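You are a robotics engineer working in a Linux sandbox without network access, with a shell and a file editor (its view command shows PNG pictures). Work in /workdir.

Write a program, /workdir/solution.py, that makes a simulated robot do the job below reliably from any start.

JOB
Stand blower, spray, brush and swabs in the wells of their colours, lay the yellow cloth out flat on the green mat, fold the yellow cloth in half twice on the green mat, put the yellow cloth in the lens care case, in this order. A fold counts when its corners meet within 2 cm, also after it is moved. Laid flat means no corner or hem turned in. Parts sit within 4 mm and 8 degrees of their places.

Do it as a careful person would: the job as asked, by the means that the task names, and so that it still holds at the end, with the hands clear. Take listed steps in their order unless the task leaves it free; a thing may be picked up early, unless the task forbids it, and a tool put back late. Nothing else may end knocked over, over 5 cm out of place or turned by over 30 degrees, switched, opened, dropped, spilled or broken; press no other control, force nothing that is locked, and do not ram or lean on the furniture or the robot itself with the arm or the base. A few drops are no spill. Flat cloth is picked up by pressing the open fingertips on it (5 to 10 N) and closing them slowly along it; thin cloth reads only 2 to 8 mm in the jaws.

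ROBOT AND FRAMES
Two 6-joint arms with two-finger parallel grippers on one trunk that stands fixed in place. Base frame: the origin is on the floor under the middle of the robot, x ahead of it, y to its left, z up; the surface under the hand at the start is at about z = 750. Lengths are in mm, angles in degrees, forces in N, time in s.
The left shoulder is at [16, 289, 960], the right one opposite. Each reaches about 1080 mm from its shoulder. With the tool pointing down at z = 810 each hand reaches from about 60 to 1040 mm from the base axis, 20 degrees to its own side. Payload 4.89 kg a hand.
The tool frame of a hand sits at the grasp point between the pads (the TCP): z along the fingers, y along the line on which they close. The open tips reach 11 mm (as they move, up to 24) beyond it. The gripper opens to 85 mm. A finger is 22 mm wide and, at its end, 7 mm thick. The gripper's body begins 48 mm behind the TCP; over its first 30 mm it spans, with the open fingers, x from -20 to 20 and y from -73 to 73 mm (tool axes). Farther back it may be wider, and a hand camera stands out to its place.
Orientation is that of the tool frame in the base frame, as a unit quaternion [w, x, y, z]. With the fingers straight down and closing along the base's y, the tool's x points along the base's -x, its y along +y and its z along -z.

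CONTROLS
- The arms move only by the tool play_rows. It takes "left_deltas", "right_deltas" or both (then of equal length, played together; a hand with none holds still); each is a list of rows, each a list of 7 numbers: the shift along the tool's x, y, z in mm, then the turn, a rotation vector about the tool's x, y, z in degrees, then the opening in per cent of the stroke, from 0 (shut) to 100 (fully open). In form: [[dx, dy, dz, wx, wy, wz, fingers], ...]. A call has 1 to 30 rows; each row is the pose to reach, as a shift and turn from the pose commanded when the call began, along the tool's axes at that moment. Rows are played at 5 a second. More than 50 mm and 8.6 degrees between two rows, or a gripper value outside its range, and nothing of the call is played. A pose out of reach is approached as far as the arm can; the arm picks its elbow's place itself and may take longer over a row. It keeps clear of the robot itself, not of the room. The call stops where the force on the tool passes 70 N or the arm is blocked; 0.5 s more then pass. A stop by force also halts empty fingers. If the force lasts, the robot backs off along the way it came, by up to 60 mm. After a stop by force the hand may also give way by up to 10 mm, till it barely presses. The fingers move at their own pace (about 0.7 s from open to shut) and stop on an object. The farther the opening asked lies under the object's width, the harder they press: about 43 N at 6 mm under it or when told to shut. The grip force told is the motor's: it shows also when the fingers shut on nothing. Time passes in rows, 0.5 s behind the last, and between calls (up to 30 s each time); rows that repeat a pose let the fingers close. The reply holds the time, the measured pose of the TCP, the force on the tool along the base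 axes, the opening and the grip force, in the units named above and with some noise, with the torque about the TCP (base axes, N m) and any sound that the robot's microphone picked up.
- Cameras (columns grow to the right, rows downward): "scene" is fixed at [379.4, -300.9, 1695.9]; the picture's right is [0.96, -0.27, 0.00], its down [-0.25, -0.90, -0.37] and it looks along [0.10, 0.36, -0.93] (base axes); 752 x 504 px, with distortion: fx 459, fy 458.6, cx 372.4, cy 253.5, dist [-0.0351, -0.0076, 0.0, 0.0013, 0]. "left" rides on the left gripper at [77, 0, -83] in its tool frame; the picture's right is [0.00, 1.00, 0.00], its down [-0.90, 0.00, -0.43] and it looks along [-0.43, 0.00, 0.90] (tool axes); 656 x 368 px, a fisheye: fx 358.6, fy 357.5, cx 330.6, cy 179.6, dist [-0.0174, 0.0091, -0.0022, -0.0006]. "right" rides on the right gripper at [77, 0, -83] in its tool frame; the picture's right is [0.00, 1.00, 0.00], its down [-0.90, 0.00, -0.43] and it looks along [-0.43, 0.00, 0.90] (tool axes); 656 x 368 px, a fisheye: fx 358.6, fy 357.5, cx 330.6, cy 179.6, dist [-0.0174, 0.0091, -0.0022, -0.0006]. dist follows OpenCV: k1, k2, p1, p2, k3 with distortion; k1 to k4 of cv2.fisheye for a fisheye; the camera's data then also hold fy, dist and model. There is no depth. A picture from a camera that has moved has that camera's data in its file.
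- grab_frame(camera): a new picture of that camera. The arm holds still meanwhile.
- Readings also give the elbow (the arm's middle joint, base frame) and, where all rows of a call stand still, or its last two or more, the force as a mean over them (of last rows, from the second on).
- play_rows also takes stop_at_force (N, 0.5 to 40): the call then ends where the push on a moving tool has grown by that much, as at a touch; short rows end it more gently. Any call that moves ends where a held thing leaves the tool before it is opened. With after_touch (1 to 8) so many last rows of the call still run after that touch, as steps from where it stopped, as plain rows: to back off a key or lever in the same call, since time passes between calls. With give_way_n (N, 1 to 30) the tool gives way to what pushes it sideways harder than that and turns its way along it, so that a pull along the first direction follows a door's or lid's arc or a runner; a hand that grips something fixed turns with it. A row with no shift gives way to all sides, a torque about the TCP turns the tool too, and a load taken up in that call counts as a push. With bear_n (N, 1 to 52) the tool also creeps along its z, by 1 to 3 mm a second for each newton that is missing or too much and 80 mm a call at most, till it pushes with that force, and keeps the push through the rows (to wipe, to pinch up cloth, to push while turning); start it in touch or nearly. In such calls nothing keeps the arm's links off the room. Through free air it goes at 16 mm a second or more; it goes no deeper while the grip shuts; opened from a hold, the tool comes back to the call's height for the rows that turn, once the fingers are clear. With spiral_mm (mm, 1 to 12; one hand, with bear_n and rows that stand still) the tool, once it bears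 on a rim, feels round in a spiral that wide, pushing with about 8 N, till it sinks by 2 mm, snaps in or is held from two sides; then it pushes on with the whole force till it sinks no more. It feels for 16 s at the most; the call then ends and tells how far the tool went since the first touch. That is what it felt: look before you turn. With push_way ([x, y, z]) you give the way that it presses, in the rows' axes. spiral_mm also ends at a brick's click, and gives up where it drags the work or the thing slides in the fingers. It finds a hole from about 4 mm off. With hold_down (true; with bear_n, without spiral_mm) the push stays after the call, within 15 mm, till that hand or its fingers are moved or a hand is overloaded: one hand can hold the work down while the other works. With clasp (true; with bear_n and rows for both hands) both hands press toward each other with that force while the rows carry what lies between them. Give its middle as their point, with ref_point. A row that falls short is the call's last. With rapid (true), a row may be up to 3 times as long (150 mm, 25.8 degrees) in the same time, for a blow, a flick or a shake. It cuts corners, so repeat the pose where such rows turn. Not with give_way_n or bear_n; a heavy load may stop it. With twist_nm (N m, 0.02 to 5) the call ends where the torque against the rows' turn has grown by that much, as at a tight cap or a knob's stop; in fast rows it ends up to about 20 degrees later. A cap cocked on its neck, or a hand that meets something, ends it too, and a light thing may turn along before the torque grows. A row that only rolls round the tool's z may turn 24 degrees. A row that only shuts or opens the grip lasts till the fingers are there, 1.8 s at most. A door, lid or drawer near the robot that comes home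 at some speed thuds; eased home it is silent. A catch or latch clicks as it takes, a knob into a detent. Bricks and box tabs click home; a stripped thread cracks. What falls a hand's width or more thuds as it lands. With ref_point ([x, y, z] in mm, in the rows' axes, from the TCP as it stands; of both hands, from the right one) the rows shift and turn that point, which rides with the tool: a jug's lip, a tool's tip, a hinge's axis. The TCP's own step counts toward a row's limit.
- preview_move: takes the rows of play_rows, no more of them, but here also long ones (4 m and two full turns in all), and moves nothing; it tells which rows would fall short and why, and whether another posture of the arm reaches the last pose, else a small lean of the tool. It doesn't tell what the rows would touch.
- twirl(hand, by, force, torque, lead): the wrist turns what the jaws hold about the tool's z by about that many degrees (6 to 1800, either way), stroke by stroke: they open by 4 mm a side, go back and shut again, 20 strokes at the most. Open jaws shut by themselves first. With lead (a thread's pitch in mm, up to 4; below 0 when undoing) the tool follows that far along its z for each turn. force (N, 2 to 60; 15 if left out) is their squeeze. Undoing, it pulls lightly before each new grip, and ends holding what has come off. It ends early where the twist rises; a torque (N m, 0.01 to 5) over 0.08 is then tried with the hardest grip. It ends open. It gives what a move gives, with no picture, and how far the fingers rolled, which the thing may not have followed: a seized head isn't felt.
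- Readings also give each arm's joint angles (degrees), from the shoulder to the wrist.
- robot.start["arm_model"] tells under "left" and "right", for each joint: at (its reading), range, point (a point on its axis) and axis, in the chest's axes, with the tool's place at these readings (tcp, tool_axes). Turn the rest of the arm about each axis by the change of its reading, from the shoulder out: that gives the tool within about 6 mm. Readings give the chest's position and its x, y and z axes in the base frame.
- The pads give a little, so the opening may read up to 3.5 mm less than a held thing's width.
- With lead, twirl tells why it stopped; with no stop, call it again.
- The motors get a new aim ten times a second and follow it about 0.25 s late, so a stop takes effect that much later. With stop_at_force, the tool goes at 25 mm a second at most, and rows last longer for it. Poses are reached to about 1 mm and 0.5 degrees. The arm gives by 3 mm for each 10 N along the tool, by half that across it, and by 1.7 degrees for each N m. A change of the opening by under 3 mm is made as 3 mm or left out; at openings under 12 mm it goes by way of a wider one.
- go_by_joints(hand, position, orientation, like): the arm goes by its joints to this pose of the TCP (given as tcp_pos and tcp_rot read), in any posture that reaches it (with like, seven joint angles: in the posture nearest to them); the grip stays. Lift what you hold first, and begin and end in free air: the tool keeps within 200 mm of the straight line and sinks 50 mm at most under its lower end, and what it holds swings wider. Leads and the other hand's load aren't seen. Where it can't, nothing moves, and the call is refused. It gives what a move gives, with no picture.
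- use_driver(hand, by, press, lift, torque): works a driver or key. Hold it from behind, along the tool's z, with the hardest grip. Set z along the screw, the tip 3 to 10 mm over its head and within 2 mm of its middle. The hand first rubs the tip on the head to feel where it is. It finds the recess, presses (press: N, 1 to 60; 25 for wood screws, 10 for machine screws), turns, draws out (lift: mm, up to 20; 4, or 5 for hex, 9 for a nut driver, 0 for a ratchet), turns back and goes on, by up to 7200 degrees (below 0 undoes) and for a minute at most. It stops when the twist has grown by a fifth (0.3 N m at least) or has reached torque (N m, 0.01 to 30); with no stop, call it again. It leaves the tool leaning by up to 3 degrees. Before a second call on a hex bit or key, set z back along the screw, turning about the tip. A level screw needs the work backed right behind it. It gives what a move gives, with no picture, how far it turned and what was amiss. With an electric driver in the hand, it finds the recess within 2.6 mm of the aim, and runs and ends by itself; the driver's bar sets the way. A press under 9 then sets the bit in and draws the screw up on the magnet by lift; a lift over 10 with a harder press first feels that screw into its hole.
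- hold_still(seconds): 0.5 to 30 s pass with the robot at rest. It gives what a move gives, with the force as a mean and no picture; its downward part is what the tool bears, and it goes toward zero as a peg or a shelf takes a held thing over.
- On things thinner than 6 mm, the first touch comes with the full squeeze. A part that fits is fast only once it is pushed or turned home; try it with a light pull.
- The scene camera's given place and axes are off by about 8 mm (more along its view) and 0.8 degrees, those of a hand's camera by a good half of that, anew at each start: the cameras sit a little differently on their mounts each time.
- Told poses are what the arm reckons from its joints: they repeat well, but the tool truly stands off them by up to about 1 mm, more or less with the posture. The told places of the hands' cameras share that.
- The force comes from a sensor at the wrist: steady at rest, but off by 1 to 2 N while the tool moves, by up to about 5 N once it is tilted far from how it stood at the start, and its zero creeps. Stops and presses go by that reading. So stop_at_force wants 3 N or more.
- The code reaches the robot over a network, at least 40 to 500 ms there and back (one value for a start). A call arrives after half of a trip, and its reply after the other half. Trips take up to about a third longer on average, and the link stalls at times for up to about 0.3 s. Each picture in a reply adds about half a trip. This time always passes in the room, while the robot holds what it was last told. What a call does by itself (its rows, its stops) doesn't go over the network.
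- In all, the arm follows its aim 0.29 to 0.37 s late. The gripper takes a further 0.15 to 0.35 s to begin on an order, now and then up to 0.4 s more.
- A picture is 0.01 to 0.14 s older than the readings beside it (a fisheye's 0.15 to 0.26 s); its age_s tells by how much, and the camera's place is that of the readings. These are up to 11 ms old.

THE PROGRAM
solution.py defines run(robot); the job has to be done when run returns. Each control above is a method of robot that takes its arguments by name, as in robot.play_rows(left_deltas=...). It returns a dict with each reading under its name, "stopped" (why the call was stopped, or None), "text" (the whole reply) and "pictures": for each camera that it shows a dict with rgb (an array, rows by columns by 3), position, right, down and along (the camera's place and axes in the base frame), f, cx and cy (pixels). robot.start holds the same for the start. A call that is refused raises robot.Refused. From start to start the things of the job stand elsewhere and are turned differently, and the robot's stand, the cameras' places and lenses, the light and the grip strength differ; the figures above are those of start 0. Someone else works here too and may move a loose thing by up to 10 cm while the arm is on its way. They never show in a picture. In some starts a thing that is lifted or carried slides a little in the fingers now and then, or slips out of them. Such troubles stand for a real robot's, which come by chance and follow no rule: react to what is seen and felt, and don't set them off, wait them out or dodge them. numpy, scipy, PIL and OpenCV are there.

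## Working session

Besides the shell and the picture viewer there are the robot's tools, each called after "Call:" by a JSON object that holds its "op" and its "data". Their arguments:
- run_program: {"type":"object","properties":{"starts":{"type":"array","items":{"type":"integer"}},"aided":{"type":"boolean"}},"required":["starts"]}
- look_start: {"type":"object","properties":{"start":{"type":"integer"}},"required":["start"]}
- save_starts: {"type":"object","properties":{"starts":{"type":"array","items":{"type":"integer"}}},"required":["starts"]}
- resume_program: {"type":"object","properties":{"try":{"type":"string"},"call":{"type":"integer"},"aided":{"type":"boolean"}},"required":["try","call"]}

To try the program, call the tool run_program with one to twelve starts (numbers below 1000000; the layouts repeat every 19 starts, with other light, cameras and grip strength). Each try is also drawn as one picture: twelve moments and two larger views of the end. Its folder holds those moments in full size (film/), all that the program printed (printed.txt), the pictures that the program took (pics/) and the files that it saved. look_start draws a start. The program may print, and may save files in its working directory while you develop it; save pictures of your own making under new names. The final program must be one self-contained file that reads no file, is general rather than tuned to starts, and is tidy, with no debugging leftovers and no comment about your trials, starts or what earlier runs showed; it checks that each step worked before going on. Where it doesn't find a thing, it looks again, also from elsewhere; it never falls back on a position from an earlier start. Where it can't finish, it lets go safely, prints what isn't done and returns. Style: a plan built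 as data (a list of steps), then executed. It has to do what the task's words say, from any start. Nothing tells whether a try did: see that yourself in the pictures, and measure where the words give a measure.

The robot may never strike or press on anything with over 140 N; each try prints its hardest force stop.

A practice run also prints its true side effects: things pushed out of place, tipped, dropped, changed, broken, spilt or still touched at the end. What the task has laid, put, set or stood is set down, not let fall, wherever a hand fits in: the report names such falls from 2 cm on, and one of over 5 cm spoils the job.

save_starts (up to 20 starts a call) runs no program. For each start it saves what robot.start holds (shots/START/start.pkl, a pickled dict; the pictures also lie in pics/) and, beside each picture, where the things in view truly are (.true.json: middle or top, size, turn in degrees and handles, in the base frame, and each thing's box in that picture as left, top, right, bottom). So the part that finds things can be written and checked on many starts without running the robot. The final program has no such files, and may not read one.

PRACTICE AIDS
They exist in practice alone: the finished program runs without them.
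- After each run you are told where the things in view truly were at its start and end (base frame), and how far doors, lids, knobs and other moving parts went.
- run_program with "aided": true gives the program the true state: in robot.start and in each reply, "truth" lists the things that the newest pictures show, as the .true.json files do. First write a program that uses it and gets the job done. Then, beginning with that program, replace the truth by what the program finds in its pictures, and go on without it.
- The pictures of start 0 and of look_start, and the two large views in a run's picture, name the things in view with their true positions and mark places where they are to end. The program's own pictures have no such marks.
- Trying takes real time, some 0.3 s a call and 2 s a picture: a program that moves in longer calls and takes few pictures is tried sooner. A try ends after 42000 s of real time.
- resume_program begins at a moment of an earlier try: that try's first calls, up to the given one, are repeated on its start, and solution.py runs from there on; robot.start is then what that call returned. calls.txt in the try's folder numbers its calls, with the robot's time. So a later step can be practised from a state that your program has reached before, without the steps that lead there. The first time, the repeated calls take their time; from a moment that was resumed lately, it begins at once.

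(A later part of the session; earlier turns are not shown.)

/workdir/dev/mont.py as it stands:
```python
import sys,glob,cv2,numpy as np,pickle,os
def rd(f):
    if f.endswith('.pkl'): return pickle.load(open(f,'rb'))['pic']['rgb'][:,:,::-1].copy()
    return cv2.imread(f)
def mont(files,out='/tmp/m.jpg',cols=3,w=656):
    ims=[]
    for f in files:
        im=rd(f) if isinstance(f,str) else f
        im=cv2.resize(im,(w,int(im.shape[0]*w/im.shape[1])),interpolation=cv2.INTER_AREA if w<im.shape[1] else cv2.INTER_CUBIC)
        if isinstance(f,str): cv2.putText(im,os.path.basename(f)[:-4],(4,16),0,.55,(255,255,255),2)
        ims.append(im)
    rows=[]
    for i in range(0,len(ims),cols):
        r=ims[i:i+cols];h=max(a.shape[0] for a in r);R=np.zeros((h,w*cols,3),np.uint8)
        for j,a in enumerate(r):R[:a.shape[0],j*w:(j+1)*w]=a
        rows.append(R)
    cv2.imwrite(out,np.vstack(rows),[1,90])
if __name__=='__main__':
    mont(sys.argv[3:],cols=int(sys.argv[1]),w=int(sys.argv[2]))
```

```bash
cd /workdir; cat dev/sh.sh; cat dev/e19.py; cat dev/e16.py
```

```text
#!/bin/bash
cd /workdir/runs/$(ls /workdir/runs | tail -1); pwd; grep -E "TRUE|PINCH|SIDES|ENDS|GAPS|Error|FACE|ways|$1" log.txt | grep -v "TRUE seen" | sed 's/array//g; s/  */ /g; s/\.0\b//g' | cut -c1-190; python ../../dev/mont.py ${2:-4} ${3:-450} v*.pkl
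T1 = dict(kind='T', expose=10, hem_in=3.5, lean=20, slide=0, bias=3)
T2 = dict(kind='T', expose=12, hem_in=5, lean=30, slide=0, bias=3)
T3 = dict(kind='T', expose=7, hem_in=2, lean=20, slide=0, bias=3)
T4 = dict(kind='T', expose=0, hem_in=-4, lean=25, slide=12, bias=3)
S1 = dict(kind='S', expose=0, bias=8, slide=14)
BASE = dict(drag=40, along=False, press=38, force=7)
TABLE = {
 171: ([T1, S1], dict(BASE, take=(22, 6))),
 172: ([T2, T4], dict(BASE, press=26, drag=28, take=(14, 0))),
 173: ([S1, T1], dict(BASE, along=True, press=26, drag=28, take=(22, 6))),
 174: ([T1, T4], dict(BASE, force=12, take=(14, 0))),
 175: ([T1, S1], dict(BASE, force=4, take=(14, 4))),
 176: ([T4, T2], dict(BASE, drag=28, take=(22, 6))),
 178: ([T3, S1], dict(BASE, along=True, press=16, drag=28, take=(14, 0))),
 179: ([S1, T2], dict(BASE, press=20, drag=28, take=(14, 4))),
 180: ([T2, S1], dict(BASE, take=(14, 4))),
 181: ([T4, T1], dict(BASE, along=True, press=40, force=10, take=(22, 6))),
 182: ([S1, T3], dict(BASE, drag=28, force=12, take=(14, 0))),
 183: ([T1, T2], dict(BASE, drag=28, take=(22, 6))),
}
class Late(BaseException): pass
_play = Rig.play
def _timed(s, rows, options):
    if time.time() - T0 > 4500: raise Late
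    return _play(s, rows, options)
Rig.play = _timed
def hold_T(b, fold, hem, across):
    rig = b.rig; more = 11 * unit(V['lean'])[0]
    grips = facing(fold - across * (V['fold_in'] + more), hem + across * (V['hem_in'] + more), 40., V['lean'])
    still_there(b, grips); touch_down(rig, grips, 7); spy(rig, 'right'); ct('pressed')
    if V['slide']: rig.go('right', rig.changed('right', pos=rig.aim['right'].pos + at(across * V['slide'], 0)), step=3, hold=1, bear_n=6); spy(rig, 'right'); ct('slid')
    return shut_on_cloth(rig, HANDS, 7)
def hold_S(b, fold, hem, across):
    rig = b.rig; yaw = heading(across) - 90; b.park('left')
    touch_down(rig, {'right': Pose(at(hem + across * 9, CLEAR_Z), yaw, 34., across * 4)}, 5)
    rig.go('right', rig.changed('right', pos=rig.aim['right'].pos + at(across * V['slide'], 0)), step=4, hold=1, bear_n=5); spy(rig, 'right')
    rig.go('right', *[rig.changed('right', gap=g) for g in (25, 17, 8, 0)], bear_n=5)
    p = rig.aim['right']; rig.go('right', rig.changed('right', 4), standing(p._replace(lean=across * 32), tip_of(p), MAT_Z + 4), step=10, hold=1); note('SCOOP', rig.width('right')); spy(rig, 'right')
    rig.go('left', *rig.over('left', Pose(at(fold + across * 25, 930), yaw, 34.), 960))
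    take_fold(rig, 'left', fold, across, yaw)
    rig.move({h: [rig.changed(h, 10)] for h in HANDS}, hold=1)
    return all(rig.pinches(h) for h in HANDS)
def fold2(b, variants):
    rig = b.rig
    for k, variant in enumerate(variants):
        V.update(variant); note('FOLD2', variant)
        fold, hem = crease_ends(b.cloth); across = unit(heading(fold - hem)); note('ENDS', fold, hem)
        held = (hold_T if V['kind'] == 'T' else hold_S)(b, fold, hem, across)
        rig.move({h: [rig.changed(h, 45)] for h in HANDS}, step=15, hold=2); spy(rig, 'right'); spy(rig, 'left'); oc = ct('lifted')
        sides = np.sort(norm(oc - np.roll(oc, -1, 0))) if oc is not None else [0, 0, 0, 0]
        both = sides[3] < 232; note('LIFT', held, both, sides, [rig.width(h) for h in HANDS])
        if held and (both or k == len(variants) - 1): break
        release(rig, HANDS, 40, height=4); see_cloth(b, b.cloth.middle); note('GAPS put back', gaps(ct('back')), b.cloth.size)
        if not is_strip(b.cloth): raise Spoiled
    else: raise Spoiled
    packet = drape(b, 0, b.on_mat(-25, HOME_Y), 8); note('GAPS fold2', gaps(ct('fold2')), packet.size)
    if not is_packet(packet): raise Spoiled
def run(robot):
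    global ROUNDS
    b = Bench(Spy(robot)); variants, more = TABLE[START]; V.update(tol=36, **more); note('V', more); ROUNDS = 8
    try:
        survey(b); make_room(b)
        for cycle in range(3):
            try:
                try: lay_flat(b)
                except Trouble as e:
                    note('NOT FLAT', e)
                    if not is_flat(see_cloth(b, b.cloth.middle), 14): continue
                save_state(b, f'flat{cycle}'); V.update(variants[0]); fold_once(b); save_state(b, f'strip{cycle}')
                fold2(b, variants); save_state(b, f'packet{cycle}')
                pack(b); note('PACKED'); save_state(b, f'tray{cycle}')
            except (Spoiled, Slipped, Blocked, Trouble, robot.Refused) as e:
                note('SETBACK', repr(e), traceback.format_exc()[-300:])
                if not isinstance(e, Spoiled): give_up_hold(b)
            variants = variants[::-1]
    except Late: note('LATE')
    except BaseException: note(traceback.format_exc()); print('exception')
STYLES = {'A15': (15, 15, 90, 34.), 'A30': (30, 13, 90, 32.), 'A38': (38, 13, 90, 44.), 'B24': (13, 24, 0, 30.), 'B30': (13, 30, 0, 30.), 'D': (26, 26, 45, 32.)}
TABLE = {114: ('B24 B24 B24', 3, 15, 45), 115: ('B30 B30 B24', 3, 12, 45), 116: ('A30 A30 A30', 3, 15, 25), 119: ('A38 A30 A38', 6, 15, 45),
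         120: ('D D B24', 3, 18, 45), 121: ('A15 A15 B30', 6, 12, 45), 122: ('B24 A30 B30', 3, 15, None), 123: ('A30 B24 D', 3, 15, 45),
         124: ('B30 A15 A30', 6, 15, 25), 125: ('D A38 B24', 3, 12, 25), 126: ('A15 B30 B30', 3, 15, 45), 130: ('A38 B24 A30', 6, 18, 45)}
def fine_grips(b, ends, turn, lay, style):
    u, v, phi, gap = STYLES[style]; cs = [corner_near(b.cloth, e, 1) for e in ends]
    outward = heading(cs[1].tip - cs[0].tip) - 90; far = unit(lay)[0] > 0
    grips, inward, yaws = {}, {}, {}
    for hand, k in zip(HANDS, (1, 0) if far else (0, 1)):
        c, s = cs[k], (1, -1)[k]; square = outward + 135 * s; skew = np.clip(wrap(c.inward - square), -20, 20)
        along, normal = square + skew - 45 * s, square + skew + 45 * s
        yaws[hand] = b.mat.angle - OUTWARD[hand] * (phi if far else {0: 0, 45: 135, 90: 90}[phi])
        grips[hand] = Pose(at(c.tip + unit(along) * v + unit(normal) * u, CLEAR_Z), yaws[hand] - turn + skew, gap)
        inward[hand] = unit(along + phi * s)
    return grips, inward, yaws
def sweep_shut(rig, inward, force, lift=14):
    begin = {h: rig.aim[h] for h in inward}
    def pose(h, g): return begin[h]._replace(pos=begin[h].pos + at(inward[h] * (begin[h].gap - g) / 2, 0), gap=g)
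    try:
        rig.move({h: [pose(h, g) for g in (*np.repeat(np.linspace(begin[h].gap, 13, 5)[1:], 2), 2.)] + [pose(h, 2.)._replace(gap=0.)] for h in inward}, bear_n=force)
        rig.move({h: [rig.changed(h, lift)] for h in inward}, hold=1)
    except Slipped: return False
    note('PINCH', [rig.width(h) for h in inward])
    return all(rig.pinches(h) for h in inward)
def fine_spread(b, ends, turn, lay, style):
    rig = b.rig; u, v, phi, gap = STYLES[style]; note('STYLE', style, 'lay', lay, 'turn', turn)
    grips, inward, yaws = fine_grips(b, ends, turn, lay, style)
    if style == 'A15':
        if not pinch(rig, grips): return
    else:
        touch_down(rig, grips, 7)
        if not sweep_shut(rig, inward, 7): release(rig, HANDS, 40); return
    home, way = cloth_home(b), unit(lay); begin = {h: rig.aim[h] for h in HANDS}
    middle, span = (begin['left'].pos + begin['right'].pos)[:2] / 2, norm(begin['left'].pos - begin['right'].pos); across = b.mat.angle + 90
    def holding(xy, z, apart, share=1.0):
        side = unit(across - turn * (1 - share)) * apart / 2
        return {h: Pose(at(xy + OUTWARD[h] * side, z), share * yaws[h] + (1 - share) * begin[h].yaw, 0.0) for h in HANDS}
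    hanging, slack = home - way * 60, max(span - 8, 150)
    rig.move(together(*[holding(middle + (hanging - middle) * k, 830 + 240 * k, span + (slack - span) * k, k) for k in np.linspace(0, 1, 7)]), step=35, hold=1)
    rig.move(together(holding(hanging, 1070, slack + 60)), step=4, stop_at_force=3)
    span = norm(rig.pos('left') - rig.pos('right')) - 3; note('TAUT', span, rig.width('left'), rig.width('right')); rig.view('scene'); ct('hanging')
    if not all(rig.pinches(h) for h in HANDS): raise Slipped('cloth')
    sin, cos = np.sin(np.radians(phi)), np.cos(np.radians(phi))
    end = home + way * (CLOTH_SIDE / 2 - u - sin * gap / 2 - 8)
    if way[0] > 0:
        back = home - way * (MAT_SIZE[0] / 2 + 25); stations = [(hanging, 1070), (back, 1060), (back, 830), (back + way * 40, 800), (end - way * 30, 797)]
    else:
        back = home - way * 185
        while not all(rig.reaches(h, p) for h, p in holding(back, 1030, span).items()): back = back + way * 10
        stations = [(hanging, 1070), (back, 1030), (back + way * 15, 995), (back + way * 60, 975), (end - way * 45, 805)]
    path = [holding(xy, z, span) for xy, z in stations]
    if style == 'A15':
        rig.move(together(*path, holding(end, 788, span)), step=25)
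        rig.move({h: [rig.changed(h, gap=44.)] for h in HANDS}, hold=2); rig.move({h: [rig.changed(h, 40)] for h in HANDS}, step=25)
        rig.view('scene'); ct('released')
        rig.move(together(holding(end + way * 24, 828, 160), holding(end + way * 24, 787, 160), holding(end + way * 6, 786, 160), holding(end - way * 6, 781, 160)), step=12, hold=1)
        rig.move({h: [rig.aim[h]] for h in HANDS}, hold=3, bear_n=4)
        rig.move({h: [rig.changed(h, pos=rig.aim[h].pos + at(way * 28, 0))] for h in HANDS}, step=6, hold=1, bear_n=4)
    else:
        rig.move(together(*path, holding(end + way * 6 * sin, 791, span), holding(end + way * 6 * sin, 791, span), holding(end, 779, span - 8 * cos)), step=25, hold=1)
        spy(rig, 'left'); rig.move({h: [rig.aim[h]] for h in HANDS}, hold=3, bear_n=4)
        out = {h: way * sin + unit(across) * OUTWARD[h] * cos for h in HANDS}; low = {h: rig.aim[h] for h in HANDS}
        def opened(h, g, more=0.): return low[h]._replace(pos=low[h].pos + at(out[h] * g / 2 + more * (way * 10 + unit(across) * OUTWARD[h] * (1 + 4 * cos)), 0), gap=g)
        rig.move({h: [opened(h, g) for g in np.repeat(np.linspace(13, gap + 2, 4), 2)] + [opened(h, gap + 2, .5), opened(h, gap + 2, 1.)] for h in HANDS}, hold=1, bear_n=4)
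        spy(rig, 'left')
    rig.move({h: [rig.changed(h, 20), rig.changed(h, 70)] for h in HANDS}, step=25)
def flatten(b, styles):
    near = b.heap.mean(axis=0) if len(b.heap) else search_cloth(b); tried = []; done = 0
    for attempt in range(8):
        cloth = see_cloth(b, near); t = truth('yellow cloth'); oc = np.array(t['own_corners']); near = cloth_home(b); side = norm(oc - np.roll(oc, 1, 0)).min()
        if done >= 2 and t['lies_open'] >= 0.98 and side > 238 or done >= 3 and t['lies_open'] >= 0.94 and side > 224: return True
        if attempt == 7: return t['lies_open'] >= 0.93 and side > 220
        try:
            if norm(cloth.outline.mean(axis=0) - near) > 110: near = tow(b, cloth)
            elif hem := best_hem(b, cloth, tried):
                _, grips, turn, lay, ends = hem; tried = tried[-1:] + [ends]
                if norm(ends[0] - ends[1]) > 225 and all(abs(corner_near(cloth, e, 1).angle - 90) < 22 for e in ends) and t['lies_open'] > 0.75:
                    done += 1; fine_spread(b, ends, turn, lay, styles[(done - 1) % 3])
                elif pinch(b.rig, grips): spread(b, grips, turn, lay)
            else: near = hang_out(b, cloth, attempt)
        except (Slipped, Blocked) as e: note('EXC', e); give_up_hold(b)
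def drape(b):
    rig = b.rig; oc = ct('flat'); order = np.argsort(-oc[:, 1]); ends = [sorted(order[:2], key=lambda i: oc[i, 0]), sorted(order[2:], key=lambda i: oc[i, 0])]
    b.ends = ends; p, q = oc[ends[0], :2].mean(0), oc[ends[1], :2].mean(0); a = heading(p - q) - 90
    grips = {'left': Pose(at(p - unit(a + 90) * 14, CLEAR_Z), a - 90, 34.), 'right': Pose(at(q + unit(a + 90) * 14, CLEAR_Z), a + 90, 34.)}
    if not pinch(rig, grips): raise Spoiled
    rig.move({h: [rig.changed(h, pos=at(rig.aim[h].pos, 905))] for h in HANDS}, step=25); rig.view('scene'); ct('draped')
    lay_down(rig, HANDS, unit(a), b.on_mat(20, -8), 108, 158, MAT_Z, 0, 30)
    see_cloth(b, b.on_mat(-30, 0)); note('GAPS fold1', gaps(ct('fold1')), b.cloth.size)
def open_ends(b):
    t = np.array(truth('yellow cloth')['own_corners']); return t[b.ends[0], :2].mean(0), t[b.ends[1], :2].mean(0)
def table_edge(b): return b.on_mat(-154, 0)[0]
def shove(b, contacts, angle, goals, goal_angle, gap):
    rig = b.rig
    start = {h: Pose(at(c + unit(angle) * 21, CLEAR_Z), angle, gap) for h, c in contacts.items()}
    touch_down(rig, start, 2.5); z = {h: rig.pos(h)[2] - 0.2 for h in start}; note('LEVEL', z)
    rig.move({h: [Pose(at(contacts[h] + unit(angle) * 11, z[h]), angle, gap), Pose(at(goals[h] + unit(goal_angle) * 11, z[h]), goal_angle, gap)] for h in start}, step=5, hold=1)
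    spy(rig, list(start)[0])
    rig.move({h: [rig.changed(h, pos=rig.aim[h].pos + at(unit(goal_angle) * 7, 2)), rig.changed(h, pos=rig.aim[h].pos + at(unit(goal_angle) * 12, 80))] for h in start}, step=20)
def push_strip(b, spot, over, slant):
    for _ in range(2):
        cl, cr = open_ends(b); a = heading(cl - cr) - 90; m = (cl + cr) / 2; half = norm(cl - cr) / 2
        reach = half - 16 if spot == 'end' else 0; miss = (m + unit(a + 90) * reach)[0] - (table_edge(b) - over); note('OVER', over - miss, 'angle', a)
        if miss < 3: return
        goal_a = b.mat.angle + slant; goal = np.array([table_edge(b) - over + reach * unit(goal_a)[1], m[1] - 61 * (unit(goal_a)[1] - unit(a)[1]) - miss * unit((a + goal_a) / 2)[1]])
        depth = {h: (edge_along(b.cloth, m + turned([60, OUTWARD[h] * 80], a), unit(a)) - m) @ unit(a) for h in HANDS}
        shove(b, {h: m + turned([depth[h], OUTWARD[h] * 80], a) for h in HANDS}, a, {h: goal + turned([depth[h], OUTWARD[h] * 80], goal_a) for h in HANDS}, goal_a, 28.)
        see_cloth(b, b.on_mat(-80, 0)); note('GAPS pushed', gaps(ct('pushed')), b.cloth.size)
def face_grip(rig, hand, place, inward, yaw, lean):
    shut = tips_at(Pose(None, yaw, 0.0), place, MAT_Z + 5, inward * lean)
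    grip = shut._replace(gap=54.0); before = grip._replace(pos=grip.pos - rotation(grip).apply([0, 0, 50]))
    rig.go(hand, *rig.over(hand, before, CLEAR_Z), hold=2); spy(rig, hand); f0 = rig.force(hand)
    rig.go(hand, grip, step=15, hold=2); spy(rig, hand); note('ATGRIP', rig.pos(hand) - grip.pos, rig.force(hand) - f0)
    rig.go(hand, *[grip._replace(gap=g) for g in (42, 30, 18, 0)], hold=2); note('FACE', rig.width(hand), rig.pos(hand) - grip.pos, rig.force(hand) - f0); spy(rig, hand); ct('gripped')
    rig.aim[hand] = shut
def crease_grip(b, hand, edge, across, yaw):
    rig = b.rig; grip = Pose(at(edge + across * (17 - 22), CLEAR_Z), yaw, 34.)
    rig.go(hand, *rig.over(hand, grip, 960)); touch_down(rig, {hand: grip}, 6)
    ok = sweep_shut(rig, {hand: -across}, 6, 3); spy(rig, hand); ct('helper'); return ok
def tip_of(pose): return pose.pos + tip_reach(pose.gap) * rotation(pose).apply([0, 0, 1])
def p3(b, over, lean2):
    rig = b.rig; push_strip(b, 'end', over, 12); save_state(b, 'edge'); b.park('right')
    cl, cr = open_ends(b); a = heading(cl - cr) - 90; across, along = unit(a), unit(a - 90)
    start = cl + along * 16; bite = (table_edge(b) + 4 - start[0]) / across[0]; start = start + across * bite; note('BITE', bite)
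    face_grip(rig, 'left', start, across, a + 90, 50); run = norm(cl - cr) - 32; hands = ['left']
    if lean2 is not None:
        if not crease_grip(b, 'right', edge_along(b.cloth, cl + along * 15 + across * 60, across), across, a - 90): note('HELPER MISSED')
        hands = list(HANDS)
    begin = {h: rig.aim[h] for h in hands}; tips = {h: tip_of(begin[h]) for h in hands}
    def arch(angles):
        path = {h: [] for h in hands}
        for t in np.radians(angles):
            shift, z = along * run * (1 - np.cos(t)) / 2, MAT_Z + 5 + 15 * t / np.pi + 72 * np.sin(t)
            path['left'].append(tips_at(Pose(None, a + 90 - np.degrees(t), 0.), tips['left'][:2] + shift, z, across * 50))
            if 'right' in path: path['right'].append(tips_at(begin['right'], tips['right'][:2] + shift, z, -along * lean2 * max(2 * t / np.pi - .6, 0) / 1.4))
        return path
    rig.move(arch([15, 30, 50, 70, 90]), step=15, hold=1); spy(rig, 'left'); rig.view('scene'); ct('arch')
    rig.move(arch([110, 130, 150, 165, 180]), step=12, hold=1); spy(rig, 'left'); note('GAPS down', gaps(ct('down')))
    if 'right' in hands:
        rig.go('right', rig.changed('right', gap=30.), hold=2); p = rig.aim['right']
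        rig.go('right', p._replace(pos=p.pos - rotation(p).apply([0, 0, 40])), p._replace(pos=p.pos + at(along * 130, 130), lean=(0., 0.)), step=20); spy(rig, 'right'); ct('helper off')
    open_away(rig, 'left', across, 40., 25)
    see_cloth(b, b.on_mat(-70, -50)); note('GAPS fold2', gaps(ct('fold2')), b.cloth.size)
def open_away(rig, hand, way, gap, back):
    rig.go(hand, rig.changed(hand, gap=gap), hold=3); spy(rig, hand); ct('opened'); p = rig.aim[hand]
    rig.go(hand, p._replace(pos=p.pos + at(-way * back * .5, 1)), p._replace(pos=p.pos + at(-way * back, 12)), p._replace(pos=p.pos + at(-way * (back + 5), 50)), step=10)
    rig.go(hand, rig.changed(hand, 70, lean=(0., 0.)))
def p6(b, over, lean2):
    rig = b.rig; push_strip(b, 'middle', over, 0); save_state(b, 'edge'); b.park('left')
    cl, cr = open_ends(b); a = heading(cl - cr) - 90; across, along = unit(a), unit(a - 90); m = (cl + cr) / 2
    bite = (table_edge(b) + 4 - m[0]) / across[0]; note('BITE', bite)
    face_grip(rig, 'right', m + across * bite, across, a + 90, 50)
    if not crease_grip(b, 'left', edge_along(b.cloth, m + across * 60, across), across, a - 90): note('HELPER MISSED')
    begin = {h: rig.aim[h] for h in HANDS}; tips = {h: tip_of(begin[h]) for h in HANDS}
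    def held(fwd, s, z, share=0.):
        return {'right': tips_at(Pose(None, a + 90 - 90 * share, 0.), tips['right'][:2] + across * fwd + along * s, MAT_Z + z, across * 50),
                'left': tips_at(begin['left'], tips['left'][:2] + across * fwd + along * s, MAT_Z + z, -along * lean2 * share)}
    rig.move(together(held(0, 0, 40), held(45, 0, 140), held(45, -60, 140)), step=20, hold=3); spy(rig, 'right'); rig.view('scene'); ct('draped')
    rig.move(together(held(45, -50, 112), held(45, 50, 30, .7), held(45, 95, 16, 1.)), step=15, hold=1); spy(rig, 'right'); note('GAPS down', gaps(ct('down')))
    rig.go('left', rig.changed('left', gap=30.), hold=2); p = rig.aim['left']
    rig.go('left', p._replace(pos=p.pos - rotation(p).apply([0, 0, 40])), p._replace(pos=p.pos + at(across * 40 - along * 170, 130), lean=(0., 0.)), step=20)
    open_away(rig, 'right', across, 14., 30)
    see_cloth(b, b.on_mat(-40, 30)); note('GAPS fold2', gaps(ct('fold2')), b.cloth.size)
def packet_frame(b):
    p = b.cloth; c = np.array(truth('yellow cloth')['own_corners'])[:, :2].mean(0); a = p.angle
    return c, a, np.sign((p.middle - c) @ unit(a + 90))
def to_tray(b, over):
    rig, hand = b.rig, 'left'
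    for _ in range(2):
        p = b.cloth; c, a, s = packet_frame(b); spot = c + unit(a + 90) * s * 42; miss = spot[0] - (table_edge(b) - over); note('OVER2', over - miss, 'angle', a)
        if miss < 3: break
        b.park('right'); contact = edge_along(p, p.middle, unit(a)); local = turned(contact - spot, -a); goal_a = b.mat.angle
        goal = np.array([table_edge(b) - over + turned(local, goal_a)[0], contact[1] - miss * unit(a / 2)[1]])
        shove(b, {hand: contact}, a, {hand: goal}, goal_a, 64.)
        see_cloth(b, p.middle - [miss, 0]); note('GAPS pushed2', gaps(ct('pushed2')), b.cloth.size)
    save_state(b, 'edge2'); b.park('right'); c, a, s = packet_frame(b); spot = c + unit(a + 90) * s * 42; way = unit(a); bite = (table_edge(b) + 4 - spot[0]) / way[0]; note('BITE2', bite)
    face_grip(rig, hand, spot + way * bite, way, a - 90, 45); begin = rig.aim[hand]; t0 = tip_of(begin)[:2]
    rig.go(hand, *[tips_at(begin, t0 + way * f, MAT_Z + z, way * l) for f, z, l in ((5, 25, 45), (40, 80, 40), (85, 130, 35), (85, 230, 35))], step=20, hold=2)
    spy(rig, hand); rig.view('scene'); note('GAPS hang', gaps(ct('hang')), rig.width(hand))
    tray = on_case(b.case, TRAY_MIDDLE); psi = min((wrap(b.case.angle + k) for k in (0, 90, 180)), key=lambda x: abs(x - 15)); way = unit(psi); note('PSI', psi)
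    def held(f, z): return tips_at(Pose(None, psi - 90, 0.), tray + way * f - unit(psi + 90) * s * 19, CASE_FLOOR_Z + z, way * 35)
    rig.go(hand, held(72, 227), step=30); rig.go(hand, held(72, 122), step=20, hold=3); spy(rig, hand); ct('over tray')
    rig.go(hand, held(64, 100), held(-20, 32), held(-36, 20), step=12, hold=1); spy(rig, hand); note('GAPS laid', gaps(ct('laid')), rig.force(hand))
    open_away(rig, hand, way, 36., 10)
    view = b.look_at(hand, tray, 1050); note('GAPS tray', gaps(ct('tray')), 'tray', tray)
    oc = ct('before dab'); spot = oc[:, :2].mean(0) + way * 9 + unit(psi + 90) * s * 25
    touch_down(rig, {hand: Pose(at(spot, CLEAR_Z), psi - 90, 0.)}, 4, CASE_FLOOR_Z + 12); rig.go(hand, rig.changed(hand, 20), rig.changed(hand, 90), step=20)
    view = b.look_at(hand, tray, 1050); note('GAPS final', gaps(ct('final')))
def run(robot):
    b = Bench(Spy(robot)); rig = b.rig
    styles, kind, over, lean2 = TABLE[START]; V.update(air=12); note('V', TABLE[START])
    try:
        survey(b); make_room(b)
        if not flatten(b, styles.split()): note('NOT FLAT'); return
        save_state(b, 'flat'); drape(b); save_state(b, 'strip')
        (p3 if kind == 3 else p6)(b, over, lean2); save_state(b, 'packet')
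        if b.cloth.size.max() < 175: to_tray(b, over)
    except Exception: note(traceback.format_exc()); print('exception')
```

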